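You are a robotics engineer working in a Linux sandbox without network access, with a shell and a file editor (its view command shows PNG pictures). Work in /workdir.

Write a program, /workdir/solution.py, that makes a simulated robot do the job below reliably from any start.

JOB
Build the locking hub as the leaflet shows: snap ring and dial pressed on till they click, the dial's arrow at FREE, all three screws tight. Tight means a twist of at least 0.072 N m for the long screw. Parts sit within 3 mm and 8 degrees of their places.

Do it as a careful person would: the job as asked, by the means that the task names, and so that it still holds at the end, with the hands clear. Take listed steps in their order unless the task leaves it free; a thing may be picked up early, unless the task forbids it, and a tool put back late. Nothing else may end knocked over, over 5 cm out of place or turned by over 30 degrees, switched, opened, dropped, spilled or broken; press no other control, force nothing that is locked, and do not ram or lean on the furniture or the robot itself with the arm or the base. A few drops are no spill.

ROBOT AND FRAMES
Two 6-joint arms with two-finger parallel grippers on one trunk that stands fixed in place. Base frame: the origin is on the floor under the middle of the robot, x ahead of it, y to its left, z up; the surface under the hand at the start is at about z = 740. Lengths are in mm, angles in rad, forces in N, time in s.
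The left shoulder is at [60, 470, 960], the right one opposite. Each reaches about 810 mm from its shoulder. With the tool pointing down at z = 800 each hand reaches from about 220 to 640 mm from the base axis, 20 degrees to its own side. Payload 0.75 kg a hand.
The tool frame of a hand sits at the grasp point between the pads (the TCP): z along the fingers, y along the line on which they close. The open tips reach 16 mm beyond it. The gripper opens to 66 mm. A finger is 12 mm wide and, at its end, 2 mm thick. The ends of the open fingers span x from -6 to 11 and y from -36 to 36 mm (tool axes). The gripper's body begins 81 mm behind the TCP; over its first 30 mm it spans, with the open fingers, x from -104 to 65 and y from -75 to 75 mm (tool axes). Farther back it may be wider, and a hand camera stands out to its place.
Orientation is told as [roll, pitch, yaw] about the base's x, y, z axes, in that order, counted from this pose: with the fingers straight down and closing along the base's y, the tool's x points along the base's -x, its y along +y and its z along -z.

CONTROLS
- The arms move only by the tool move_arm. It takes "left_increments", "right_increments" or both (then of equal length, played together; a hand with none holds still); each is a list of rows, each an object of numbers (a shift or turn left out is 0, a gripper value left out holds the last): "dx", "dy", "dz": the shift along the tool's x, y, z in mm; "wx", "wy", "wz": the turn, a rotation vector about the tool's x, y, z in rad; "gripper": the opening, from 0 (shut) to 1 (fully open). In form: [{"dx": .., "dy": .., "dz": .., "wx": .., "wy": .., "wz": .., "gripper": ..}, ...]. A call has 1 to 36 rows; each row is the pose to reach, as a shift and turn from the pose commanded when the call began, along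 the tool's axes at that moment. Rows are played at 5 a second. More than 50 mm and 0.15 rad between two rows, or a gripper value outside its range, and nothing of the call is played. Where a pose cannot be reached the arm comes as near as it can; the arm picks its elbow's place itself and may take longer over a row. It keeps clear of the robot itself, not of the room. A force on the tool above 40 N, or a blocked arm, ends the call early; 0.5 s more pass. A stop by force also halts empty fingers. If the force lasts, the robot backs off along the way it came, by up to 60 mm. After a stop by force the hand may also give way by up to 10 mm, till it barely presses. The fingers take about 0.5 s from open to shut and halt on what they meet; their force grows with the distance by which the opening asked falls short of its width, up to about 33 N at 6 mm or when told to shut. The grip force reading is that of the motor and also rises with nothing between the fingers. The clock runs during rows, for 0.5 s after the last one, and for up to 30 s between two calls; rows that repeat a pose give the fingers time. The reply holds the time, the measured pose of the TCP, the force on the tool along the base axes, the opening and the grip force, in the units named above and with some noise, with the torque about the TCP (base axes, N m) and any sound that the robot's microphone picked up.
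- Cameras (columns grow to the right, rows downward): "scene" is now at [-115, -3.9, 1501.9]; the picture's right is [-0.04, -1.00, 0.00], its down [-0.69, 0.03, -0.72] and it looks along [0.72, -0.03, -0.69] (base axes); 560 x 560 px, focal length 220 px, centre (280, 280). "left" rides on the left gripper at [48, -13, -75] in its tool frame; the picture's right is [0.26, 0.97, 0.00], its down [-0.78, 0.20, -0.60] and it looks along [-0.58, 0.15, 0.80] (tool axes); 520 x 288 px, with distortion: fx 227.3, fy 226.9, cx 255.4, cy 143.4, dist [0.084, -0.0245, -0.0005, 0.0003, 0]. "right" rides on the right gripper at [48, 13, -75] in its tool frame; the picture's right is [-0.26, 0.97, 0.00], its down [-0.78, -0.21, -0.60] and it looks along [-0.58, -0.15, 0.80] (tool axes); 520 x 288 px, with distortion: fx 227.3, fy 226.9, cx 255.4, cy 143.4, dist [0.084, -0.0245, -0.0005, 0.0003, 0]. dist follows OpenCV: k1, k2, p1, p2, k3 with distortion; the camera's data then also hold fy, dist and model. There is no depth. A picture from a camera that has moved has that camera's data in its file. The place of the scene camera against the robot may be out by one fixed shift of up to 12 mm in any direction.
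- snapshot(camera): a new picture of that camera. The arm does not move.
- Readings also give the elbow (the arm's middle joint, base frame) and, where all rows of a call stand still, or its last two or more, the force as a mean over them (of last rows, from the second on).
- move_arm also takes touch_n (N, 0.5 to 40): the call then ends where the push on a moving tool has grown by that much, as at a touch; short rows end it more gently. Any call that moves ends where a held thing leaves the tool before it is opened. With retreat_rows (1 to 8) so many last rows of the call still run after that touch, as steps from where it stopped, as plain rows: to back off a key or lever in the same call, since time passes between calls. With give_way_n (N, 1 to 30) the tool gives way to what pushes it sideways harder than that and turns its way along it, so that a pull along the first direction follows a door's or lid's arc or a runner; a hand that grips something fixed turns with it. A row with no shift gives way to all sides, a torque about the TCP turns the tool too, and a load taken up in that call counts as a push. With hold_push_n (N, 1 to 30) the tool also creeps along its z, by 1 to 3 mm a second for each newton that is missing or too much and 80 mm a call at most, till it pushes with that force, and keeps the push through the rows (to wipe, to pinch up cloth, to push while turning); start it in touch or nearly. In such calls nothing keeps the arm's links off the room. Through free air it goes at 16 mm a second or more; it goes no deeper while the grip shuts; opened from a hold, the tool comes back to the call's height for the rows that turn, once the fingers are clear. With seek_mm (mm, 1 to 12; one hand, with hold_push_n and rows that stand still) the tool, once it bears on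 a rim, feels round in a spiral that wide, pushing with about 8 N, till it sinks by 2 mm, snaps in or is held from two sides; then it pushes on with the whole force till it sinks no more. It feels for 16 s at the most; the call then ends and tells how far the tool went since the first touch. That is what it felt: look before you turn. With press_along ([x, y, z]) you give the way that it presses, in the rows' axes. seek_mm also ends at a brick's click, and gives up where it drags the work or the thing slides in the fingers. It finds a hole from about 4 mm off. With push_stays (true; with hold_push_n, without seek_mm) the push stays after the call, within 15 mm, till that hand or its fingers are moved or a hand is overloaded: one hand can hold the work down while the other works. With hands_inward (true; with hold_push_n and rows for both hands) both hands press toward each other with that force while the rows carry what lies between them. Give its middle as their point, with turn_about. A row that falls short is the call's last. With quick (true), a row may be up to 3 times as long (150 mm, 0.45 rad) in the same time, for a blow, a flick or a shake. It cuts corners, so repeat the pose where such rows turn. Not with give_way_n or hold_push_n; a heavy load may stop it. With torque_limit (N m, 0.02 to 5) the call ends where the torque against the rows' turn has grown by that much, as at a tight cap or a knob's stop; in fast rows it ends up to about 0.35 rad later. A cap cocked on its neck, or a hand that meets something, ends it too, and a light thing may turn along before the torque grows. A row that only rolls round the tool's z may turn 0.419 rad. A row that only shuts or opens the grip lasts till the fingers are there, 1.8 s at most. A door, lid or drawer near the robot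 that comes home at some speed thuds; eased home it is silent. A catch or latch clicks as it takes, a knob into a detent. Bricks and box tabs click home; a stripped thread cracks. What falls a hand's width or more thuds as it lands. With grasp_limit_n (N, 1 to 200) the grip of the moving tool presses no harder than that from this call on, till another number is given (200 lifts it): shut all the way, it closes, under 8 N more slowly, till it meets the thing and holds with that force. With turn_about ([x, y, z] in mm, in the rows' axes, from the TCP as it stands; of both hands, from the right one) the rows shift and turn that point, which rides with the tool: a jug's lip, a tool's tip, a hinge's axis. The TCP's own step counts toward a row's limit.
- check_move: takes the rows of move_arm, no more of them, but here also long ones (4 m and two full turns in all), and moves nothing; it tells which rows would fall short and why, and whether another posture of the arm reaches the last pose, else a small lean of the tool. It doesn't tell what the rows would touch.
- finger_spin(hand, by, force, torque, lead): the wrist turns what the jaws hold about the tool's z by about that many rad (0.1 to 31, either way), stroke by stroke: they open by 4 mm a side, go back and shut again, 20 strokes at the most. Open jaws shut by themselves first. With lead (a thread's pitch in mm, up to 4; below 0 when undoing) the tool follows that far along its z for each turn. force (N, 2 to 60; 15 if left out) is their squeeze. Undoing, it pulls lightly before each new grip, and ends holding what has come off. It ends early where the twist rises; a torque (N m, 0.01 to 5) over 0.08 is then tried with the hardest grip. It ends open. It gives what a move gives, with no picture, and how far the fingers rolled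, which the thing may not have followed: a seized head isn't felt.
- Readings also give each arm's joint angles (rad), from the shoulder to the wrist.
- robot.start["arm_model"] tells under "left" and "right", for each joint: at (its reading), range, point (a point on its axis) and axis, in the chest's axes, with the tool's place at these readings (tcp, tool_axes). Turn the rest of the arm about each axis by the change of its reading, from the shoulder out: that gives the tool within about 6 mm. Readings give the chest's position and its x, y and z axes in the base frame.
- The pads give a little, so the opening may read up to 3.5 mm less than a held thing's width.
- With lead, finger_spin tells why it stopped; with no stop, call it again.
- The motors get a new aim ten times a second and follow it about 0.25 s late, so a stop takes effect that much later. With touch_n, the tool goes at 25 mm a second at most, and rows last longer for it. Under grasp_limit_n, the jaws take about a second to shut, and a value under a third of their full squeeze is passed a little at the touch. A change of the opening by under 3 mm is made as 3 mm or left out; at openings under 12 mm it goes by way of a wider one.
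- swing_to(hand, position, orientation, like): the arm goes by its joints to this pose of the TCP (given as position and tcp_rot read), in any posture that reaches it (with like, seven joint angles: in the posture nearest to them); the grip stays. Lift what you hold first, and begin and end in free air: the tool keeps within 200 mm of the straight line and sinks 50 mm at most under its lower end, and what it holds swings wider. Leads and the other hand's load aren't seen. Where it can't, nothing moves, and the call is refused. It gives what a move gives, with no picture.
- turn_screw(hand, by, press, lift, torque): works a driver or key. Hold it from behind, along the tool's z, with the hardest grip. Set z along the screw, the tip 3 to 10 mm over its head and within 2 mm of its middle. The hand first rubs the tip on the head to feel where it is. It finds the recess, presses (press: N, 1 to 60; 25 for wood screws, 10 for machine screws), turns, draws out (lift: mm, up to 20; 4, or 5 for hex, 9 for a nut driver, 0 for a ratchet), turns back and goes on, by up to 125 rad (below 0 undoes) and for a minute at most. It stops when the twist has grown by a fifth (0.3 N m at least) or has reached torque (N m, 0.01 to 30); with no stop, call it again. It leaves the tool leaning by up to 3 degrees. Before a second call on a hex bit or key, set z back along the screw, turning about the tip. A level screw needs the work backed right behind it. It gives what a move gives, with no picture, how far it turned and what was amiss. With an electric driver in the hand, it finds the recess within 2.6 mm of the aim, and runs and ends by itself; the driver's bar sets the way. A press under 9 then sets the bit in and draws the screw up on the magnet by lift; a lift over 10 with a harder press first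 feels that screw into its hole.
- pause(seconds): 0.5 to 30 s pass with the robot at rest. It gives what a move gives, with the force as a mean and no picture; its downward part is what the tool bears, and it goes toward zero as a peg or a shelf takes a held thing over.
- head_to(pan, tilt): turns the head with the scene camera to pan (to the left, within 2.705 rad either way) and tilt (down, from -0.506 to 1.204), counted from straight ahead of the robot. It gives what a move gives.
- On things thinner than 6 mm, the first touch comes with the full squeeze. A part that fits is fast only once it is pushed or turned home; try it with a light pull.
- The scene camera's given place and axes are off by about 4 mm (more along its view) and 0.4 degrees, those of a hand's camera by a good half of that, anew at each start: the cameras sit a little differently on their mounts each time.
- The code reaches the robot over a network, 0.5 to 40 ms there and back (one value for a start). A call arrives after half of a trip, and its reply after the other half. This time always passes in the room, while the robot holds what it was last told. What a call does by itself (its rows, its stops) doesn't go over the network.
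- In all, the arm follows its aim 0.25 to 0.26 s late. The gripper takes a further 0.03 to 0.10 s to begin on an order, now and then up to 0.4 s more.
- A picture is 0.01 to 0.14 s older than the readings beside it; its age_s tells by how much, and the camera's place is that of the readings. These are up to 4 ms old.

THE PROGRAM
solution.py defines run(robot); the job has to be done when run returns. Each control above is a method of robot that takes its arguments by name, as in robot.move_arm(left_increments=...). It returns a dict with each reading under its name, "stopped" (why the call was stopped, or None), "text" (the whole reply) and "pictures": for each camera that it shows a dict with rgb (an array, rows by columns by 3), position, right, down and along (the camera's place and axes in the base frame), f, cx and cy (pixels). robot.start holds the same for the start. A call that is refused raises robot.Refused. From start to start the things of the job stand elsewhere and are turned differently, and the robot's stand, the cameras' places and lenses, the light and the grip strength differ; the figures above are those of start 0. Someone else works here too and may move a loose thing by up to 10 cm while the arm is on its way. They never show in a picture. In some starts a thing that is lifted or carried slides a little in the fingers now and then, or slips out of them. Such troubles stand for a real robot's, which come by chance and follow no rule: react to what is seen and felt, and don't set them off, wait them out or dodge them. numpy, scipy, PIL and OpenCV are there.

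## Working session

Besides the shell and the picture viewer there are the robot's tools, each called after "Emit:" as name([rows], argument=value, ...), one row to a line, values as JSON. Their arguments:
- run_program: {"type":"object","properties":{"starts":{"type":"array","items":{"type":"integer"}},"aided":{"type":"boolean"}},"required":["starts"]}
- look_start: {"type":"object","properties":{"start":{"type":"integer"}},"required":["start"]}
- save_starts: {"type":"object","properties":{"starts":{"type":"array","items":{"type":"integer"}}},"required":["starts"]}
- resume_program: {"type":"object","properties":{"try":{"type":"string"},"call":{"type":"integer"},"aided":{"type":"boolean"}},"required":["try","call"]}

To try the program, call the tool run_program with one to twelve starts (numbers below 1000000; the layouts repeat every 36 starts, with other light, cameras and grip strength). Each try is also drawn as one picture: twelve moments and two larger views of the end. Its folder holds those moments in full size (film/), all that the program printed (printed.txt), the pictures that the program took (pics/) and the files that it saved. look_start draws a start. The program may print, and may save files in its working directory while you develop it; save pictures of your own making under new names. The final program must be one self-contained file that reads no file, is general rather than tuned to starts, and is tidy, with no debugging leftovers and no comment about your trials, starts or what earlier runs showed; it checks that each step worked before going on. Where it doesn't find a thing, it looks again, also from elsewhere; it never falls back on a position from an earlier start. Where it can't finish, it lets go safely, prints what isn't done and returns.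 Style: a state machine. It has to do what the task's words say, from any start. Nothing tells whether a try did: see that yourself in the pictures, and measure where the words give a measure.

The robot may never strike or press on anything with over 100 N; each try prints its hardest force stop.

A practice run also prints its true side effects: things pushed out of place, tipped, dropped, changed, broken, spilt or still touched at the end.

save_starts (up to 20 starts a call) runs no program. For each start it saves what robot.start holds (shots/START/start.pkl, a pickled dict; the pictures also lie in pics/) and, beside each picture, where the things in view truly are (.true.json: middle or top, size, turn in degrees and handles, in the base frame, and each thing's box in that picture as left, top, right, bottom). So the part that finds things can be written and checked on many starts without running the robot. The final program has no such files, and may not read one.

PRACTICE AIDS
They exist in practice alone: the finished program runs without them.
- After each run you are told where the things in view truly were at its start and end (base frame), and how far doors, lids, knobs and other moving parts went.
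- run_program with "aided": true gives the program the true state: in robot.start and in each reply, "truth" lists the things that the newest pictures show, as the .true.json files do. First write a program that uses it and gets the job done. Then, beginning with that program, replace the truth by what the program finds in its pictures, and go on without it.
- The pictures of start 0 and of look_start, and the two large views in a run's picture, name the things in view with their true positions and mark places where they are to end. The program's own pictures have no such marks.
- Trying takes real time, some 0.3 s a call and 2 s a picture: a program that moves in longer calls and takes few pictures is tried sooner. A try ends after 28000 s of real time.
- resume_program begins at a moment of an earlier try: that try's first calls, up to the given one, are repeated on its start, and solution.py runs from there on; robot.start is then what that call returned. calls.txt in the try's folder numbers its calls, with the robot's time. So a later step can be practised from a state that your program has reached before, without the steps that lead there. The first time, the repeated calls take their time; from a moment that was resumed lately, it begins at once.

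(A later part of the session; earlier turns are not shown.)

```bash
cd /workdir; wc -l src/*.py; cat b.sh; cat tmp/x24.py; cat tmp/x32.py; cat tmp/dev.py
```

```text
   122 src/a_math.py
   114 src/b_kin.py
   249 src/c_arm.py
    84 src/d_camera.py
   295 src/d_fit.py
   163 src/e_shapes.py
   176 src/f_plan.py
   481 src/h_work.py
   312 src/i_survey.py
   746 src/k_job.py
  2742 total
#!/bin/bash
# dev build: ./b.sh tmp/xN.py
cd /workdir; cat src/*.py tmp/dev.py "$@" > solution.py; python3 -m py_compile solution.py && echo built
def run(robot):
    w = Job(Rec(robot))
    drive(w, w.prepare, None, most=14, limit=9000)

def run(robot):
    w = Job(Rec(robot)); n = int(os.getcwd().split('start')[-1].split('/')[0]) % 36
    drive(w, w.prepare, lambda w, s: s == w.choose, 3)
    if n == 2:
        return drive(w, w.choose, lambda w, s: len(w.fitted) == 2, 8, 2000)
    part = w.parts[9 if n in (4, 9) else 10]
    w.parts.remove(part); w.parts.insert(0, part)
    if n == 9:
        w.route0 = w.route; first = []
        def route(p):
            m = w.route0(p)
            return NO_MOVE if m.dragged and not first and not first.append(1) else m
        w.route = route
    drive(w, w.choose, lambda w, s: s == w.insert, 8, 2000)
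    if part.shape is COVER: return
    arm = w.move.arm
    spot = w.free_spots(part, False)[n % 3]
    T = shifted(arm.tool, spot[:3, 3] + UP * 45 - (arm.tool @ arm.held.pose)[:3, 3])
    w.travel(arm, arm.leant(T, PINCH)); arm.line(arm.tool @ pose(R=rot_y(0.2))); arm.grip(30); w.setbacks = 1
    say('DROPPED at', spot[:3, 3])
    drive(w, w.recover, lambda w, s: s == w.feed, 8, 2000)
    arm.look(); say(truth_of(w, part, w.goal(part, 50)))


import pickle as _pk, time as _time, os
np.set_printoptions(precision=2, suppress=True, linewidth=220)
DEG = np.array([1, 1, 1, 57.3, 57.3, 57.3])
class Rec:
    """dev wrapper: counts calls, keeps replies"""
    def __init__(s, robot, n=0):
        s._r = robot; s.n = n; s.start = robot.start; s.Refused = robot.Refused; s.truth = robot.start.get('truth') or []; s.t = 0; s.last = None
        global REC; REC = s
    def __getattr__(s, name):
        if name.startswith('_'): raise AttributeError(name)
        f = getattr(s._r, name)
        def call(**kw):
            r = f(**kw); s.n += 1; s.last = r; s.t = r.get('t', s.t)
            if r.get('truth'): s.truth = r['truth']
            if r.get('stopped'): say('  [%d] STOPPED: %s' % (s.n, r['stopped'][:150]))
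            elif name != 'snapshot' and extra(r).strip() and 'every row' not in r['text']: say('  [%d] TEXT: %s' % (s.n, extra(r)[:160]))
            return r
        return call
def extra(r):
    skip = ('t:', 'left_', 'right_', 'chest', 'head pan', 'right joints', 'left joints', 'stops so far')
    return ' | '.join(l for l in r['text'].split('\n') if not l.startswith(skip))
_out = open('dbg.txt', 'w'); _t0 = _time.time()
def say(*a):
    print(*a, file=_out); _out.flush()
PICS = []
_look = Arm.look
def look(self, *others):
    p = _look(self, *others); r = REC.last
    p.index = len(PICS); PICS.append(0)
    with open('pics.pkl', 'ab') as f:
        _pk.dump(dict(side=self.side, pic=r['pictures'][self.side], place=p.pose.copy(), tool=self.tool.copy(), q=self.q.copy(), width=self.width,
                      truth=r.get('truth'), call=REC.n, mount=self.mount.copy(), blocked=np.packbits(p.blocked)), f)
    return p
Arm.look = look
def shape_name(sh): return next((k for k, v in globals().items() if v is sh), None)
def note(fit):
    with open('fits2.pkl', 'ab') as f:
        for p in fit.poses:
            if isinstance(p, Picture):
                shown = {t for (q, t) in fit.matches if q is p}
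                _pk.dump((p.index, fit.poses[p], [(shape_name(t.shape), T, t in shown) for t, T in fit.poses.items() if not isinstance(t, Picture)]), f)
def note_pose(p, shape, T):
    with open('fits2.pkl', 'ab') as f: _pk.dump((p.index, p.pose, [(shape_name(shape), T, True)]), f)
_follow = Arm.follow
def follow(self, path, opening=None, free=True, **o):
    q0 = self.q.copy(); r = _follow(self, path, opening, free, **o)
    with open('moves.pkl', 'ab') as f:
        _pk.dump(dict(side=self.side, q0=q0, goal=path[-1], q=self.q.copy(), way=self.way.copy(), n=len(path), free=free, stop=r, force=self.force, call=REC.n,
                      err=self.tool[:3, 3] - self.true_pose(path[-1])[:3, 3], cmd=self.command.copy()), f)
    return r
Arm.follow = follow
def tpose(t):
    return pose([*t['centre'][:2], t['foot_top_z'][0]], rot_z(np.radians(t['yaw']) + np.pi / 2))
def truth_of(w, part, T):
    ts = sorted([t for t in REC.truth if t['name'] == part.name], key=lambda t: norm(np.array(t['centre'][:2]) - T[:2, 3]))[:1]
    return ' '.join('TRUE %d %d z%d..%d yaw %d tilt %d' % (*t['centre'][:2], *t['foot_top_z'], t['yaw'] + 90, t['tilt']) for t in ts)
class _P(_pk.Pickler):
    def persistent_id(s, o):
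        if isinstance(o, Rec): return ('rec',)
        if isinstance(o, Shape) and shape_name(o): return ('g', shape_name(o))
        if isinstance(o, type) and globals().get(o.__name__) is o and o.__module__ == Job.__module__: return ('g', o.__name__)
class _U(_pk.Unpickler):
    def persistent_load(s, i): return REC if i[0] == 'rec' else globals()[i[1]]
def mark_point(w, tag):
    with open('ck_%s.pkl' % tag, 'wb') as f: _P(f).dump((REC.n, w))
    say('== %s call %d t %.0f real %.0f' % (tag, REC.n, REC.t, _time.time() - _t0))
def restore(robot, path):
    Rec(robot); n, w = _U(open(path, 'rb')).load(); REC.n = n
    w.arms[0].partner, w.arms[1].partner = w.arms[::-1]
    for p, q in zip(w.parts, list_parts() if len(w.parts) == 14 else []): p.__dict__.update({k: v for k, v in q.__dict__.items() if k not in ('pose', 'mate', 'owed', 'untried', 'tight', 'pressed', 'low')})
    return w
def drive(w, state, stop=None, most=12, limit=9000):
    import traceback
    n = 0
    while state and not (stop and stop(w, state)):
        try: state = state()
        except (Trouble, REC.Refused, np.linalg.LinAlgError) as t:
            say('TROUBLE', type(t).__name__, t, 'in', state.__name__, 'setbacks', w.setbacks, 't', round(REC.t)); n += 1; w.setbacks += 1
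            if not isinstance(t, Trouble): say(traceback.format_exc()[-900:])
            state = w.recover if w.setbacks < PATIENCE + 8 else None
            if n > most: print('too many troubles'); break
        except Exception:
            say('CRASH', traceback.format_exc()[-1500:]); print('crash'); break
        if _time.time() - _t0 > limit: print('out of time'); break
    say('END t %.0f real %.0f fitted %d tight %d troubles %d' % (REC.t, _time.time() - _t0, len(w.fitted), 3 - len(w.slack_screws()), n))
    print('fitted %d troubles %d' % (len(w.fitted), n))
```

```bash
cd /workdir; sed -n 1,420p src/k_job.py
```

```text
# ---------------------------------------------------------------- the job

IN_HAND = np.array([2.5, 0.5, 2.5, 0.02, 0.1, 0.04])
AT_HUB = np.array([1.5, 1.5, 1.2, 0.006, 0.006, 0.006])
STILL = np.array([0.4, 0.4, 0.4, 0.002, 0.002, 0.002])
IN_PLACE = np.array([0.8, 0.8, 0.6, 0.008, 0.008, 0.02])
SLIDES = [(0, 0, 0), (0, 0, 0.12), (0, 0, -0.12), (0, 0, 0.24), (0, 0, -0.24), (-1.5, 3, 0), (1.5, -3, 0)]
WIDE_SLIDES = list(product((-4, 0, 4), (-5, 0, 5), (-0.5, -0.33, -0.16, 0, 0.16, 0.33, 0.5)))
SWIVELS = list(product((-4, 4), (-4, 4), (-1.0, -0.85, -0.68, 0.68, 0.85, 1.0)))
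NUDGES = np.array([(-0.5, 0, 0), (-1.5, 0.6, 0), (-1.5, -0.6, 0), (0.3, 0, 0), (-2.3, 0, 0), (-0.7, 1.2, 0), (-0.7, -1.2, 0)])
COVER_PUSHES = [(0, 0, -8.0), (-4.0, 0, -9.0), (-3.0, -2.5, -9.0), (-3.0, 2.5, -9.0), (3.0, 0, -9.0)]
BODY_TOP = 34.0
TWISTS = (0.14, 0.08)
DRIVER_PUSH = 9.0
PATIENCE = 14


class Job(Survey):
    """The state machine. Each state is a method that returns the next one.

    part: what is being worked on. move: how it is taken next. attempt: the move that last brought it to the hub.
    screw: the one that the driver is set on. cover_lifted: the cover has risen, and the screws that are in must draw it down.
    begun: all is ready for the leaflet's first step.
    """

    def __init__(self, robot):
        super().__init__(robot)
        self.part, self.move, self.attempt, self.screw = None, None, None, None
        self.post, self.driver_rest, self.cover_lifted, self.begun = np.zeros(3), None, False, False

    def slack_screws(self):
        return [part for part in self.parts if part.shape is SCREW and not part.tight]

    def progress(self):
        self.setbacks, self.attempt = 0, None
        mark_point(self, 'c%d%s' % (len(self.fitted), 't' * (3 - len(self.slack_screws()))))

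    # -- measuring

    def in_hand(self, arm, pictures, things=(), doubts=(), hiding=()):
        """Fits the held part, with whatever else is given; the first picture is from the holding hand."""
        part, grip, fits = arm.held.part, arm.tool @ pose(PINCH), []
        if not arm.holds():
            raise Trouble("the %s has left the fingers" % part.name)
        part.pose = arm.tool @ arm.held.pose
        doubts = {**dict(doubts), part: doubt(IN_HAND, part, grip) + doubt([0, 0, 0, 0, 0, 0.05])}
        for slides in (SLIDES, WIDE_SLIDES + SWIVELS * (part is self.driver)):
            starts = [grip @ twist([x, 0, z, 0, turn, 0]) @ inv(grip) @ part.pose for x, z, turn in slides]
            fits += [Fit([*things, part], pictures, doubts, starts={part: start}, riding={part: pictures[0]}, hiding=hiding)
                     for start in starts]
            fit = max(fits, key=lambda fit: fit.score(part) + fit.score())
            if fit.score(part) > 0.5:
                break
        held = keep_turn(part, arm.mount @ fit.between(pictures[0], part), arm.held.pose)
        say('  hand pics', [p.index for p in pictures], 'part', np.array([fit.score(part, p) for p in pictures]), 'hub', np.array([[fit.score(t, p) for p in pictures] for t in things]).ravel(), 'w', arm.width, 'slid', np.round(untwist(inv(arm.held.pose) @ held) * DEG, 1))
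        note(fit)
        arm.held.pose, part.pose = held if fit.score(part) > UNSEEN else arm.held.pose, None
        return fit

    def take_bearings(self, arm):
        """Sets an arm's belief of its place by a look at the hub; tells whether the hub was seen."""
        other = arm.partner
        place = other.tool @ other.held.pose if other.held else self.part.pose
        hiding = [] if place is None else [Thing(self.part.shape, place)] * (self.part not in self.fitted)
        camera = self.locate(arm, arm.look(other), arm.q, 14, [6, 6, 6, 0.03, 0.03, 0.03], hiding)
        if camera is not None:
            self.calibrate()
            arm.set_trim(camera @ inv(arm.tool @ arm.mount))
        return camera is not None

    def watch(self, arm, target, unlike=None):
        """Takes the other hand to where it can watch this one at work on a point."""
        eye = arm.partner
        for _ in range(3):
            self.travel(eye, self.posts(arm, target, unlike), OPENING)
            if self.take_bearings(eye):
                self.post = eye.tool[:3, 3]
                return
            unlike = apply(eye.tool, eye.mount[:3, 3])
        raise Trouble("the hub is not seen from the side")

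    def watched(self, arm):
        return norm(arm.partner.tool[:3, 3] - self.post) < 15.0

    def stereo(self, arm, earlier=()):
        """Pictures of the hub from both hands, what it is known by, the doubts about all these, and the rest of it."""
        pictures, (marks, rest) = [arm.look(), *earlier, arm.partner.look(arm)], self.landmarks()
        doubts = {mark: doubt(IN_PLACE) for mark in marks if mark.shape in (CAM, COVER)}
        doubts.update({picture: doubt(STILL if k else AT_HUB, picture, self.base.pose) for k, picture in enumerate(pictures)})
        return pictures, marks, doubts, rest

    def adopt(self, arm, fit, pictures, marks):
        """Takes over what a fit tells of the cameras' places and of the parts on the hub."""
        for hand, picture in ((arm, pictures[0]), (arm.partner, pictures[-1])):
            hand.set_trim(fit.poses[picture] @ inv(picture.pose) @ hand.trim)
        for mark in marks:
            if fit.score(mark) > SEEN:
                mark.pose = fit.poses[mark]

    def sight(self, arm, earlier=()):
        """Measures the held part against the hub; tells how well it shows in all, and from the side."""
        pictures, marks, doubts, rest = self.stereo(arm, earlier)
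        fit = self.in_hand(arm, pictures, marks, doubts, rest)
        self.adopt(arm, fit, pictures, marks)
        say('    off', np.round(self.offset(arm.tool @ arm.held.pose, 0) * DEG, 1), 'cams', *[np.round(untwist(inv(self.base.pose) @ fit.poses[p] @ inv(p.pose) @ self.base.pose) * DEG, 1) for p in pictures], truth_of(self, self.part, arm.tool @ arm.held.pose))
        return fit.score(self.part), fit.score(self.part, pictures[-1])

    def first_sight(self, arm):
        """Measures the held part over its mate: from a second side too, if the first one does not tell enough."""
        target = self.goal(self.part, self.part.entry)[:3, 3]
        self.watch(arm, target)
        if self.part is self.driver or min(self.sight(arm)) < FAINT:
            earlier = arm.partner.look(arm)
            self.watch(arm, target, earlier.pose[:3, 3])
            if self.sight(arm, [earlier])[0] < UNSEEN:
                raise Trouble("the %s is not seen in the fingers" % self.part.name)

    def offset(self, T, height):
        """How far a pose of the part is from the one over its mate at this height."""
        return untwist(inv(self.goal(self.part, height, self.move.turn) @ self.part.nose) @ T @ self.part.nose)

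    # -- handling

    def holding_at(self, T):
        """The tool's pose that gives the held part this pose, or comes as near to that as the reach allows."""
        arm, held = self.move.arm, self.move.arm.held
        pivot = rot_log((held.pose @ self.move.grip)[:3, :3])
        noses = [pose(held.nose(), rot_exp(-share * pivot) @ held.pose[:3, :3]) for share in np.linspace(0, 1, 9)]
        poses = [arm.leant(T @ held.part.nose @ inv(nose), held.nose(), held.part.give) for nose in noses]
        return next((S for S in poses if arm.slack(S) > -20), poses[0])

    def aim(self, height):
        """The tool's pose with the held part over its mate, at a height over the flange."""
        return self.holding_at(self.goal(self.part, height, self.move.turn))

    def overlap(self):
        """How much deeper than planned the fingers hold the part."""
        return max(self.part.low - tips_height(inv(self.move.arm.held.pose)), 0)

    def lower(self, aside=(0, 0, 0)):
        """Lowers the held part on its mate as far as the fingers can follow it; tells its height over the flange."""
        arm, part = self.move.arm, self.part
        T = shifted(self.aim(part.entry), np.array(aside) - UP * part.entry)
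        return arm.sink(T, arm.held.nose(), part.free + self.overlap(), part.push)

    def enter(self):
        """Sets the held part on its mate till the pictures show it lined up and in; tells its height over the flange."""
        arm, part = self.move.arm, self.part
        depth, short = min(4.5, part.entry - part.free), 4.0 if part.rod else 3.0
        self.first_sight(arm)
        for k, nudge in enumerate(min(depth / 2, 1) * NUDGES):
            entry = part.entry + self.overlap() * (part.shape is COVER)
            T, point = shifted(self.aim(entry), rot_z(arm.azimuth(arm.tool[:3, 3])) @ nudge), arm.held.nose()
            way = arm.approach(T, point, 0.55, short)
            arm.follow([way(height) for height in np.linspace(short, -depth - 0.5, 5)[1:]], free=False)
            say('    stroke', arm.miss(T, point) @ rot_z(arm.azimuth(arm.tool[:3, 3])))
            arm.sink(T, point, 1.5 - depth, 3.0)
            seen, _ = self.sight(arm)
            off = self.offset(arm.tool @ arm.held.pose, 0)
            play = 3.5 if part.rod and off[2] < entry - 2.5 else part.play + 0.12 * k
            if seen > UNSEEN and norm(off[:2]) < play and norm(off[3:5]) < part.sway:
                height = self.lower() if part.shape is PIN else off[2]
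                if height < entry - depth + 2.7 or part is self.driver:
                    return height
        raise Trouble("the %s does not go in" % part.name)

    def let_go(self, arm):
        """Opens the fingers round the held part, and takes the hand off it."""
        part = arm.held.part
        arm.relax()
        part.pose, arm.held = arm.tool @ arm.held.pose, None
        arm.grip(min(arm.width + 6, OPENING), 3)
        arm.rise(part.hull(part.pose)[:, 2].max() - tips_height(arm.tool) + 14)

    def leave(self):
        """Lets the part go at the place on the table that it was brought to."""
        place = self.move.place
        self.let_go(self.move.arm)
        self.part.pose = pose([*self.part.pose[:2, 3], place[2, 3]], place[:3, :3])
        self.setbacks += 0.5

    # -- states: getting ready

    def prepare(self):
        """Measures the cameras and the arms, and finds everything."""
        for arm in self.arms:
            if not arm.learn_camera():
                self.overlook(arm, 260, 330)
                arm.learn_camera()
        first = self.find_base()
        for arm in (first, first.partner):
            self.gauge(arm, FAR_VIEWS, 25.0)
        self.survey()
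        for arm in self.arms:
            self.gauge(arm, NEAR_VIEWS)
        mark_point(self, 'c0')
        return self.choose

    def fetch(self):
        """Tows the cover nearer if it will be out of reach, while the hub is still low enough for a hand to lean over it."""
        cover = self.part = next(part for part in self.parts if part.shape is COVER)
        if cover.pose is not None and self.setbacks < 7 and not cover.leans(cover.pose):
            cover.pose = self.grounded(cover)
            worth = self.foreseen(cover).route(cover).worth
            self.move = self.shoving(cover) if worth < 0.3 else NO_MOVE
            if self.move.arm and self.move.worth > worth + 0.7:
                say('FETCH', self.move.arm.side, 'worth %.2f' % self.move.worth, 'at', np.round(cover.pose[:3, 3]), 'lean %.2f' % np.arccos(-self.move.grip[2, 2]), 'heading', round(np.degrees(heading_of(cover.pose @ self.move.grip))), self.move.place[:2, 3], 't', round(REC.t))
                return self.close_in
        self.begun, self.setbacks = True, 0
        return self.choose

    def search(self):
        """Looks for what is missing: on the table, and then on the hub if it has been there."""
        self.survey()
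        if self.part.pose is not None:
            return self.plan
        self.setbacks += 2
        return self.inspect if self.attempt else self.choose

    def choose(self):
        """Takes up the next step of the leaflet."""
        if not self.begun:
            return self.fetch
        self.part = next((part for part in self.parts if part not in self.fitted), None)
        if self.part is None or self.setbacks > PATIENCE:
            return self.finish
        unturned = [screw for screw in self.slack_screws() if screw in self.fitted and screw.owed > 0]
        if self.cover_lifted and unturned:
            self.part = unturned[0]
            return self.run_down
        if self.part.shape is DIAL and self.slack_screws():
            self.part = next((screw for screw in self.slack_screws() if screw.cross is None), self.driver)
            if self.part is not self.driver:
                return self.run_down if self.part.owed > 0 else self.study
        if self.part.pose is None:
            return self.search
        if self.part is self.driver and self.driver.cross is None:
            return self.study
        on_hub = self.attempt and norm((self.part.pose - self.goal(self.part, 0))[:2, 3]) < 12 and not lying(self.part.pose)
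        return self.inspect if on_hub else self.plan

    # -- states: taking a part

    def plan(self):
        """Chooses the hand and the grip."""
        part = self.part
        for arm in self.arms:
            arm.set_trim(np.eye(4))
        part.pose = self.grounded(part)
        part.low = part.lowest if self.in_store(part, part.pose) else max(part.lowest, 0.8)
        if part.shape is SCREW:
            part.mate = COVER
        if part is self.driver:
            self.move = self.driver_grip(self.slack_screws())
        elif lying(part.pose):
            ends = [part.pose, part.pose @ pose([0, 0, part.height], rot_x(np.pi))][:1 + (part.shape is PIN)]
            self.move, part.pose = max(((self.raising(part, T), T) for T in ends), key=lambda pair: pair[0].worth)
        else:
            self.move = self.route(part)
            if self.move.worth < -1 and part.shape is PIN:
                self.move = self.tight_route(part)
        loose = part.pose[2, 3] < FLANGE - 5 and part is not self.driver and not self.in_store(part, part.pose)
        if self.move.worth < -1 and loose:
            self.move = self.shoving(part)
        if self.move.worth < -1:
            self.doubt_place(part)
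            raise Trouble("no hand can take the " + part.name)
        say('PLAN', part.name, self.move.arm.side, 'worth %.2f' % self.move.worth, 'at', np.round(part.pose[:3, 3]), 'tilt %.2f' % tilt_of(part.pose), 'lean %.2f' % np.arccos(-self.move.grip[2, 2]), 'heading', round(np.degrees(heading_of(part.pose @ self.move.grip))), 'turn', round(np.degrees(self.move.turn)), None if self.move.place is None else self.move.place[:2, 3], self.move.dragged, 'SHOVE' * (self.move.shift is not None), 't', round(REC.t))
        return self.close_in

    def way_up(self):
        """The direction from which the fingers come to the part."""
        return self.part.pose[:3, 2] if self.part.leans(self.part.pose) else UP

    def close_in(self):
        """Measures the part from beside it and from just over it."""
        part, arm, grip = self.part, self.move.arm, self.move.grip
        self.use(arm)
        self.travel(arm, self.vantage(arm, part, (part.pose @ grip)[:3, :3]), OPENING)
        first, clutter, before = arm.look(), [Clutter(self.blocks(part))], part.pose
        sigmas = IN_HOLDER if part is self.driver else LEANING if part.leans(before) else RESTING
        score, found = spot(part.shape, [first], [before], 18, sigmas, part.period * (part.cross is None), hiding=clutter)
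        if score < SEEN and not part.rod:
            hull = part.hull(before)
            leaning = spot_leaning(part, first, np.r_[hull.mean(0)[:2], hull[:, 2].min()], 14, clutter)
            score, found = leaning if leaning[0] > SEEN else (score, found)
        say('  first pic', first.index, 'score %.2f' % score, np.round(untwist(inv(part.pose) @ keep_turn(part, found, part.pose)) * DEG, 1), truth_of(self, part, found))
        note_pose(first, part.shape, found)
        if score < FAINT:
            self.doubt_place(part, gone=True)
            raise Trouble("the %s is not where it was" % part.name)
        part.pose = keep_turn(part, found, before)
        change = untwist(inv(before) @ part.pose)
        if norm(change[3:]) > 0.2 or norm(change[:2]) > 10:
            self.setbacks += 1
            return self.plan if self.setbacks <= PATIENCE and self.begun else self.choose
        T, up = part.pose @ grip, self.way_up()
        self.travel(arm, shifted(T, up * ((part.hull(part.pose) @ up).max() - (apply(T, PAD) @ up).min() + 16)))
        second, ray = arm.look(), unit(part.pose[:3, 3] - first.pose[:3, 3])
        doubts = {part: doubt(sigmas * [0.7, 0.7, 1, 1, 1, 0.6], part, pose(part.pose[:3, 3])),
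                  first: doubt(STILL, first, part.pose)}
        starts = [{part: shifted(part.pose, ray * depth)} for depth in np.arange(-16, 17, 4)]
        starts += [{part: S, first: S @ inv(part.pose) @ first.pose}
                   for S in peaks(part.shape, second, [part.pose], 9, 2, clutter) if not part.rod]
        fit = max((Fit([part], [first, second], doubts, (6, 4, 2), start, hiding=clutter) for start in starts),
                  key=lambda fit: fit.score(first) + fit.score(second))
        say('  second pic', second.index, 'score', np.array([fit.score(first), fit.score(second)]), np.round(untwist(inv(part.pose) @ fit.poses[part]) * DEG, 1), fit.poses[part][:3, 3])
        note(fit)
        if min(fit.score(first), fit.score(second)) < UNSEEN or fit.score() < FAINT:
            self.doubt_place(part)
            raise Trouble("the two views of the %s do not agree" % part.name)
        part.pose = keep_turn(part, fit.poses[part], part.pose)
        return self.pick if self.move.shift is None else self.shove

    def shove(self):
        """Moves a part with the shut fingertips to where a hand can take it: from its side, or the cover by a screw hole."""
        part, arm, shift = self.part, self.move.arm, self.move.shift
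        T, way = part.pose @ self.move.grip, unit(shift)
        self.travel(arm, shifted(T, UP * 20), 0.0)
        if part.shape is COVER:
            tip = fingertip(T[:3, :3])
            arm.approach(T, tip, 0.7, 5.0)
            arm.sink(T, tip, -8.0, 3.0)
            say('TOW miss', arm.miss(T, tip), 'shift', shift)
            arm.draw(T, tip, shift, 4.0)
            part.pose = towed(part.pose, apply(self.move.grip, tip), arm.miss(T, tip))
            arm.relax()
        else:
            arm.line(T, 5.0)
            arm.line(shifted(T, shift), 5.0, free=False)
            part.pose = shifted(part.pose, way * max(way @ arm.miss(T, PINCH) - SHOVE_GAP, 0))
            arm.line(shifted(arm.tool, -SHOVE_GAP * way), 4.0)
        arm.rise(30)
        self.setbacks += 1
        return self.choose

    def pick(self):
        """Takes the part and lifts it."""
        part, arm, grip = self.part, self.move.arm, self.move.grip
        T, flat, dragged = part.pose @ grip, lying(part.pose), self.move.dragged
        bearing = COVER_PUSHES if part.shape is COVER else [(0, 0, -4.0)] * bool(flat or part.low > part.lowest)
        span = 5.0 if flat and part.shape is SCREW else part.span
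        arm.grip(part.opening, 1)
        way = arm.approach(T, PINCH, 0.8 if part.shape is COVER else 1.2, 8.0, 18.0, self.way_up())
        arm.follow([way(height) for height in (6, 4, 2, 0)], free=not bearing)
        for force in bearing:
            arm.press(shifted(T, UP * (arm.miss(T, PINCH)[2] - 1.0)), PINCH, rot_z(heading_of(T)) @ force, rows=2)
            say('  miss', force, arm.miss(T, PINCH))
            if arm.miss(T, PINCH)[2] < 0.3:
                break
        if not bearing: say('  miss', arm.miss(T, PINCH))
        if arm.grip(0, grasp_limit_n=10.0 if dragged else part.squeeze):
            arm.grip(0)
        if bearing and not dragged:
            arm.relax()
        say('  width', arm.width, 'force', arm.squeeze)
        shallow = part.shape is COVER and arm.width < 39.6 and not dragged
        if abs(arm.width - span + 1.0) > np.clip(0.22 * span, 1.7, 3.5) + 2.5 * dragged or arm.squeeze < 4.0 or shallow:
            self.doubt_place(part)
            raise Trouble("the fingers missed the " + part.name)
        held = inv(arm.tool) @ part.pose
        held[1, 3] -= apply(held @ grip, PINCH)[1]
        lift, arm.held, part.pose = self.lift(part), Hold(part, held, arm.width), None
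        part.leads, part.dropped = [], False
        if dragged:
            return self.drag
        if part is self.driver:
            self.driver_rest, part.cross, self.setbacks = (arm.q, held), None, self.setbacks + 1
        arm.rise(lift)
        self.in_hand(arm, [arm.look()])
        return self.next_screw if part is self.driver else self.insert if self.move.place is None else self.set_down

    def drag(self):
        """Draws the part over the table to where it can be lifted."""
        arm = self.move.arm
        T = self.move.place @ inv(arm.held.pose)
        path = arm.line_path(arm.tool, shifted(T, UP * (arm.tool[2, 3] - 1.0 - T[2, 3])), 6.0)
        poses = np.array([arm.tool, *map(arm.true_pose, path)])
        arm.sweep(poses[1:first_of(arm.slack(poses) < min(arm.slack(arm.tool), 0) - 4.0)], PINCH, -UP * 4.0)
        self.move.place = pose(self.move.place[:3, 3], rot_z(yaw_of(arm.tool @ arm.held.pose)))
        self.leave()
        return self.choose

    def set_down(self):
        """Puts the part on the table, to be taken anew."""
        arm, place = self.move.arm, self.move.place
        self.use(arm)
        arm.set_trim(np.eye(4))
        self.travel(arm, self.holding_at(shifted(place, UP * 18)))
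        self.in_hand(arm, [arm.look()])
        arm.sink(self.holding_at(place), arm.held.pose[:3, 3], -8.0, 3.0)
        self.leave()
        return self.choose

    # -- states: fitting a part

    def insert(self):
        """Enters the held part and lowers it."""
        arm, part = self.move.arm, self.part
        mark_point(self, 'h%d' % len(self.fitted))
        part.presses, part.coaxed, arm.heard, self.attempt = 0, 0, False, self.move
        self.move.axes = (self.goal(part, 0, self.move.turn) @ self.move.grip)[:3, :3]
        self.travel(arm, self.aim(part.entry + 13))
        self.enter()
        if part.shape is SCREW:
            return self.feed
        if part.free < part.entry and part.shape is not PIN:
            self.lower()
        mark_point(self, 'i%d' % len(self.fitted))
        self.let_go(arm)
        return self.inspect

    def feed(self):
        """Takes a screw on through the body, drawing the cover's hole over the body's on the way."""
        arm, screw = self.move.arm, self.part
        arm.sink(self.aim(0), arm.held.pose[:3, 3], BODY_TOP + 10, 3.0)
        screw.mate = BASE
        for k in range(8):
```

```bash
cd /workdir; sed -n 420,750p src/k_job.py
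```

```text
        for k in range(8):
            aside = polar(0.45 * k ** 0.5, 2.4 * k)
            arm.line(shifted(self.aim(BODY_TOP + 8), aside), 1.5, free=False)
            self.sight(arm)
            arm.line(shifted(self.aim(BODY_TOP + 3), aside), 1.5, free=False)
            if self.lower(aside) < BODY_TOP - 5:
                self.let_go(arm)
                return self.inspect
        raise Trouble("the screw does not find the body's hole")

    def inspect(self):
        """Measures how the part sits on the hub."""
        self.move = self.attempt
        arm, part = self.move.arm, self.part
        home = self.goal(part, part.seat, self.move.turn)
        top, part.pose = apply(home, [0, 0, part.height]), home if part.pose is None else part.pose
        if not self.watched(arm):
            self.use(arm)
        self.travel(arm, watch_pose(arm, self.move.axes, top, 140 + part.radius, self.blocks()), OPENING)
        if not self.watched(arm):
            self.watch(arm, top)
        pictures, marks, doubts, rest = self.stereo(arm)
        part.pose = home
        doubts[part] = doubt([2, 2, 12, 0.1, 0.1, 0.1])
        level = [shifted(home, UP * z) for z in np.arange(0, min(part.entry - part.seat, 40) + 3, 3.0)]
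        hanging = [level[max(len(level) - k, 0)] @ pose(R=R) for R in TILTS[:8] for k in (2, 4) if not part.rod]

        def best_fit(starts):
            return max((Fit([*marks, part], pictures, doubts, starts={part: start}, hiding=rest) for start in starts),
                       key=lambda fit: fit.score(part) + fit.score())

        def settled(starts):
            fit = best_fit(starts)
            turns = np.arange(0, 2 * np.pi, 0.2) if part.shape in (COVER, DIAL) else []
            return best_fit(fit.poses[part] @ pose(R=rot_z(turn)) for turn in turns) if len(turns) else fit

        fit = settled(level + hanging)
        if fit.score(part) < FAINT and not part.rod:
            _, part.pose = spot_leaning(part, pictures[0], home[:3, 3], 40)
            ray = unit(part.pose[:3, 3] - pictures[0].pose[:3, 3])
            astray = settled(shifted(part.pose, ray * depth) for depth in np.arange(-32, 17, 4))
            fit = astray if astray.score(part) > FAINT else fit
        note(fit)
        self.adopt(arm, fit, pictures, marks)
        say('  inspect pics', [p.index for p in pictures], 'part', np.array([fit.score(part, p) for p in pictures]), 'hub', np.array([[fit.score(t, p) for p in pictures] for t in marks]).ravel(), 'off', np.round(untwist(inv(home) @ keep_turn(part, fit.poses[part], home)) * DEG, 1), truth_of(self, part, home))
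        seen = min(fit.score(part, picture) for picture in pictures) > FAINT if part.dropped else fit.score(part) > UNSEEN
        part.pose = keep_turn(part, fit.poses[part], home) if seen else None
        self.cover_lifted = part.shape is SCREW and fit.score(marks[-1]) < FAINT
        mark_point(self, 'n%d' % len(self.fitted))
        if part.pose is None:
            raise Trouble("the %s is not seen on the hub" % part.name)
        return self.judge

    def judge(self):
        """Decides what the part on the hub still needs."""
        part = self.part
        off = self.offset(part.pose, part.seat)
        pressed_home = self.move.arm.heard or part.shape is PIN and part.presses > 1
        centred = norm(off[:2]) < part.play + 1.5 and norm(off[3:5]) < 0.15
        lined_up = centred and abs(off[5]) < (0.1 if part.shape is not DIAL else 0.125 if pressed_home else 0.07)
        seated = lined_up and off[2] < (16.0 if part.shape is SCREW else 4.5 if pressed_home else 2.5)
        if seated and (pressed_home or not part.force or part.presses > 3):
            if part.shape not in (CAM, COVER, DIAL):
                part.pose = self.goal(part, part.seat, self.move.turn)
            self.fitted.append(part)
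            part.fitting = self.move
            self.progress()
            return self.choose
        self.setbacks += 0.5
        say('  JUDGE not seated', np.round(off * DEG, 1))
        if self.setbacks > PATIENCE:
            return self.finish
        if lined_up and part.force and part.pose[2, 3] < FLANGE + part.entry - 3 * (part.shape is SNAP_RING):
            return self.press
        if part.shape is COVER and norm(off[:2]) < 7:
            return self.align if centred else self.coax
        return self.coax if part.sway > 0.2 and norm(off[:2]) < 7 and part.coaxed < 3 else self.plan

    def coax(self):
        """Draws a ring or the cover, which hangs on its mate, toward its high side with the shut fingertips."""
        arm, part, R = self.move.arm, self.part, self.move.axes
        centre, tip = apply(part.pose, [0, 0, part.height]), fingertip(R)
        way = unit(((self.goal(part, 0) - part.pose @ part.nose)[:3, 3] - 20 * part.pose[:3, 2]) * [1, 1, 0])
        T = pose([*centre[:2], max(centre[2], FLANGE + 33)] - R @ tip, R)
        self.travel(arm, shifted(T, UP * 16), 0.0)
        arm.approach(T, tip, 0.8)
        for place in (T, shifted(T, way * (part.shape.tubes[0, 3] + 3.0))):
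            arm.line(shifted(place, UP * arm.miss(place, tip)[2]), 2.0, free=False)
            arm.sink(place, tip, -12.0, 3.0)
            arm.relax()
        arm.rise(22)
        part.coaxed += 1
        return self.inspect

    def align(self):
        """Turns the cover by a screw hole, with a corner of the shut fingertips, till it drops over the clutch ring's lugs."""
        arm, cover = self.move.arm, self.part
        error, (hole, R) = self.offset(cover.pose, cover.seat)[5], self.cover_handle(arm, cover)
        tip, turn = fingertip(R), np.clip(-error - 0.03 * np.sign(error), -0.5, 0.5)
        T = pose(apply(cover.pose, hole) - R @ tip, R)
        self.travel(arm, shifted(T, UP * 16), 0.0)
        arm.approach(T, tip, 0.7)
        arm.sink(T, tip, -10.0, 3.0)
        say('ALIGN error %.1f' % np.degrees(error), 'hole', hole, 'heading %.0f lean %.2f' % (np.degrees(heading_of(T)), np.arccos(-R[2, 2])), 'miss', arm.miss(T, tip))
        arm.draw(T, tip, rot_z(yaw_of(cover.pose)) @ (rot_z(turn) @ hole - hole), 4.0)
        arm.relax()
        arm.rise(22)
        return self.inspect

    def press(self):
        """Presses the part home with the fingertips."""
        arm, part, R = self.move.arm, self.part, self.move.axes
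        tip = fingertip(R)
        T = pose(apply(part.pose, [0, 0, part.height]) - R @ tip, R)
        self.travel(arm, shifted(T, UP * 16), 20.0 if part.shape is SNAP_RING else 0.0)
        way = arm.approach(T, tip, 0.6)
        arm.follow([way(height) for height in (1.5, 0, -1.5)], free=False)
        for force in np.linspace(8, part.force, 6):
            stopped = arm.press(shifted(T, UP * (arm.miss(T, tip)[2] - 1.0)), tip, -UP * force, rows=2)
            say('    poke %.0f' % force, arm.miss(T, tip) @ rot_z(arm.azimuth(T[:3, 3])), 'F', np.round(arm.force @ rot_z(arm.azimuth(T[:3, 3]))), extra(arm.reply)[:80])
            if arm.heard or stopped:
                break
        part.presses += 1
        self.setbacks += 0.5
        arm.relax()
        arm.rise(20)
        return self.inspect

    # -- states: the screws

    def run_down(self):
        """Runs a screw down with the fingers, stroke by stroke, just over the height at which they feel the cover."""
        screw = self.part
        arm, poses = self.finger_stroke(screw)
        if len(poses) < 6:
            raise Trouble("no hand can turn the screw")
        head, poses = apply(inv(poses[0]) @ screw.pose, [0, 0, 62]), poses[::2]
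        self.use(arm)
        self.travel(arm, shifted(poses[len(poses) // 2], UP * 30), OPENING)
        self.take_bearings(arm)
        arm.follow([arm.joints(shifted(T, UP * 22)) for T in poses[len(poses) // 2::-1]], FINGER_GAP)
        way = arm.approach(poses[0], head, 1.0, 12.0, 20.0)
        arm.follow([way(height) for height in (9, 6, 3)], free=False, grasp_limit_n=200)
        floor = min(arm.sink(poses[0], head, -3.0, 6.0), 4.0)
        say('    floor %.1f' % floor)
        arm.relax()
        before, slips, lift = screw.owed, 0, 0.0
        while screw.owed > 0 and slips < 6:
            level = shifted(poses, UP * (floor + 1.0 + 0.05 * max(screw.owed - 12.0, 0)))
            start, stroke = heading_of(arm.tool), [arm.joints(shifted(T, UP * lift)) for T in level]
            m0 = arm.miss(level[0], head)
            stopped = arm.follow([stroke[0], *stroke], 0.0, free=False)
            held, slipped = 6.2 < arm.width < 10.2 and not stopped, "left the tool" in (stopped or "")
            screw.owed -= max(wrap(start - heading_of(arm.tool)), 0.2) * (held or slipped)
            screw.owed *= not (slipped and screw.owed < 4.0)
            slips += 0 if held else 1 if slipped else 6
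            say('    turn owed %.1f' % screw.owed, 'm0', np.round(m0, 1), 'm1', np.round(arm.miss(level[-1], head), 1), 'w', arm.width, 'F', np.round(arm.force), 'lift %.1f' % lift, 'real %.0f' % (_time.time() - _t0))
            arm.follow([stroke[-1]] * 2 + stroke[::-1] * (slips < 6), FINGER_GAP, free=False)
            lift = np.clip(lift - 0.5 * arm.miss(level[0], head)[2], -2.0, 3.0)
        arm.rise(25)
        arm.look(); say('   ', truth_of(self, screw, screw.pose))
        mark_point(self, 'r%d' % self.parts.index(screw))
        if screw.owed <= 0 and not screw.tries:
            self.progress()
        if screw.owed <= 0 or screw.owed < before - 1.0:
            return self.choose
        screw.missed += 1
        if screw.missed == 2 and screw.owed == FULL_RUN:
            self.fitted.remove(screw)
            self.attempt, screw.dropped = screw.fitting, True
            return self.inspect
        raise Trouble("the fingers do not get hold of the screw")

    def study(self):
        """Looks down on a screw, or on the driver in its holder, to see how its cross is turned."""
        part = self.part
        top = apply(part.pose, [0, 0, part.height])
        views = {arm: self.views_down(arm, top) for arm in self.arms}
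        arm = min(views, key=lambda arm: min((cost for cost, _ in views[arm]), default=np.inf))
        self.use(arm)
        arm.set_trim(np.eye(4))
        self.travel(arm, ranked(views[arm]), OPENING)
        if part is self.driver:
            picture = arm.look()
            score, found = spot(DRIVER, [picture], [part.pose], 12, IN_HOLDER * [1, 1, 1, 1, 1, 5], part.period)
            note_pose(picture, DRIVER, found)
            clear, cross = score > UNSEEN, yaw_of(found)
            say('STUDY driver pic', picture.index, 'score %.2f' % score, 'change %.0f' % np.degrees(wrap(cross - yaw_of(part.pose), part.period)), 'cross %.0f' % np.degrees(cross), 'cost %.2f' % min(c for c, _ in views[arm]))
            part.pose = part.pose @ pose(R=rot_z(clear * wrap(cross - yaw_of(part.pose), part.period)))
        else:
            self.take_bearings(arm)
            picture = arm.look()
            score, cross = cross_in(picture, top)
            note_pose(picture, SCREW, part.pose)
            say('STUDY', self.parts.index(part), arm.side, 'pic', picture.index, 'score %.2f' % score, 'cross %.0f' % np.degrees(cross), 'cost %.2f' % min(c for c, _ in views[arm]), truth_of(self, part, part.pose))
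            clear, cross = score > SEEN, cross + self.chance.normal(0, 0.07 * max(part.tries - 2, 0))
        if clear or self.setbacks > 2:
            part.cross = cross
        self.setbacks += not clear
        return self.choose

    def next_screw(self):
        """Chooses the screw that suits the grip on the driver best; if none does, the driver is put back."""
        arm = self.move.arm
        odds = [(screw.prospect(self.driver_arc(arm, screw))[0], screw) for screw in self.slack_screws() if screw.cross is not None]
        say('  odds', [(self.parts.index(s), round(o, 2)) for o, s in odds], 'pivot %.2f' % norm(rot_log((arm.held.pose @ self.move.grip)[:3, :3])))
        best, self.screw = best_of(odds)
        return self.tighten if best > 0.08 and tilt_of(arm.held.pose @ self.move.grip) < 0.3 else self.stow

    def tighten(self):
        """Sets the driver on the screw a little short of the recess's turn, and sweeps it round."""
        arm, driver, screw = self.move.arm, self.driver, self.screw
        self.move.turn = yaw_of(screw.prospect(self.driver_arc(arm, screw))[1]) - yaw_of(self.base.pose)
        driver.home, screw.tries = screw.home, screw.tries + 1
        turns = yaw_of(self.driver_arc(arm, screw))
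        mark_point(self, 'd%d_%d' % (self.parts.index(screw), screw.tries))
        say('TIGHTEN', self.parts.index(screw), 'arc', round(np.degrees(SWING_STEP * len(turns))), 'from', round(np.degrees(turns[0])), 'start', round(np.degrees(self.move.turn + yaw_of(self.base.pose))), 'cross', round(np.degrees(screw.cross)), truth_of(self, screw, screw.pose))
        if screw.tries % 2 == 0:
            screw.cross, screw.owed = None, 4 * np.pi * (screw.tries % 6 == 0)
        self.travel(arm, self.aim(driver.entry + 13))
        screw.tight = self.enter() < driver.entry + 2.5 and self.twist()
        arm.relax()
        arm.rise(18)
        self.use(arm)
        self.in_hand(arm, [arm.look()]); say('   tight', screw.tight, truth_of(self, screw, screw.pose))
        if screw.tight:
            self.progress()
        return self.next_screw

    def twist(self):
        """Sweeps the driver round under a push; tells whether the twist rose to its limit, twice at the same turn."""
        arm, driver, stops = self.move.arm, self.driver, []
        self.park(arm.partner)
        tip, places = arm.held.pose[:3, 3], self.driver_arc(arm, self.screw)
        height = min(arm.sink(self.aim(driver.entry), tip, -2.5, 6.0), 0.5)
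        poses, turns = shifted(places @ inv(arm.held.pose), UP * (height - 0.7)), yaw_of(places)
        while len(stops) < 8 and len(poses):
            here = yaw_of(arm.tool @ arm.held.pose)
            ahead = poses[abs(wrap(turns - here)).argmin():][:36]
            arm.press(ahead[0], tip, -UP * DRIVER_PUSH, rows=2)
            stopped = arm.sweep(ahead[1:], tip, -UP * DRIVER_PUSH, torque_limit=TWISTS[len(stops) % 2])
            stops.append(yaw_of(arm.tool @ arm.held.pose))
            say('    swept from %.0f to %.0f of %.0f' % (np.degrees(here), np.degrees(stops[-1]), np.degrees(turns[-1])), 'tip', np.round(apply(inv(self.goal(driver, 0)) @ arm.tool, tip), 1), 'h %.1f' % (apply(ahead[0], tip)[2] - FLANGE), 'tq', arm.reply[arm.side + '_ft_torque'], 'F', np.round(arm.force), 'w', arm.width)
            if "torque" not in (stopped or ""):
                break
            if len(stops) > 1 and abs(wrap(stops[-1] - stops[-2])) < 0.35:
                return True
        return False

    def stow(self):
        """Puts the driver back in its holder."""
        arm, (q, held) = self.move.arm, self.driver_rest
        self.use(arm)
        arm.set_trim(np.eye(4))
        rest = arm.true_pose(q) @ held
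        self.travel(arm, self.holding_at(shifted(rest, UP * 54)))
        for k in range(12):
            self.in_hand(arm, [arm.look()])
            T, tip = self.holding_at(shifted(rest, polar(1.4 * k ** 0.5, 2.4 * k))), arm.held.pose[:3, 3]
            arm.approach(shifted(T, UP * 39), tip, 0.8)
            if arm.sink(T, tip, 2.0, 3.0) < 12.0:
                self.let_go(arm)
                arm.look(); say('   stowed', truth_of(self, self.driver, self.driver.pose))
                return self.choose
        raise Trouble("the driver does not go into its holder")

    # -- states: setbacks, and the end

    def recover(self):
        """Frees the hands after a setback. A part that is still held is tried again or put down."""
        for arm in self.arms:
            arm.grip(None)
            if not arm.holds():
                if arm.held:
                    place = self.goal(self.part, self.part.entry)
                    over_hub = self.attempt is self.move and norm((arm.tool @ arm.held.pose - place)[:2, 3]) < 20
                    self.part.pose, self.part.dropped, arm.held = place if over_hub else None, True, None
                arm.grip(min(arm.width + 8, OPENING))
            arm.unwind()
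            if arm.tool[2, 3] < 900:
                arm.line(arm.raised(arm.tool, arm.tool[2, 3] + 35), 6.0)
        holding = any(arm.held for arm in self.arms)
        if self.setbacks > PATIENCE + 3 * holding:
            return self.finish
        if not self.floors:
            return self.prepare
        if not holding:
            if self.setbacks % 4 >= 3:
                self.survey()
            return self.choose
        if self.part is self.driver:
            return self.stow
        if self.part.shape is SCREW:
            self.part.mate = COVER
            return self.insert
        way_down = self.way_down(self.move.arm, inv(self.move.arm.held.pose) if self.part.rod else self.move.grip)
        if self.move.place is None and (way_down.worth < 0 or self.part.rod and self.setbacks < 3):
            return self.insert
        self.move = way_down if way_down.worth >= 0 else self.move
        return self.set_down

    def finish(self):
        """Lets go of what is still held, on whatever is under it, and takes the hands away."""
        for arm in self.arms:
            if arm.held:
                arm.sink(arm.tool, PINCH, TABLE - arm.tool[2, 3], 3.0)
                self.let_go(arm)
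            self.park(arm)
        return None

    def report(self):
        undone = ["the %s is not fitted" % part.name for part in self.parts if part not in self.fitted]
        undone += ["a screw is not tight" for screw in self.slack_screws() if screw in self.fitted]
        print("Not done: %s." % "; ".join(undone) if undone else "The hub is built.")


def run(robot):
    job = Job(robot)
    state = job.prepare
    while state:
        try:
            state = state()
        except (Trouble, robot.Refused, np.linalg.LinAlgError) as trouble:
            print("Setback: %s." % trouble)
            job.setbacks += 1
            state = job.recover if job.setbacks < PATIENCE + 8 else None
    job.report()
```

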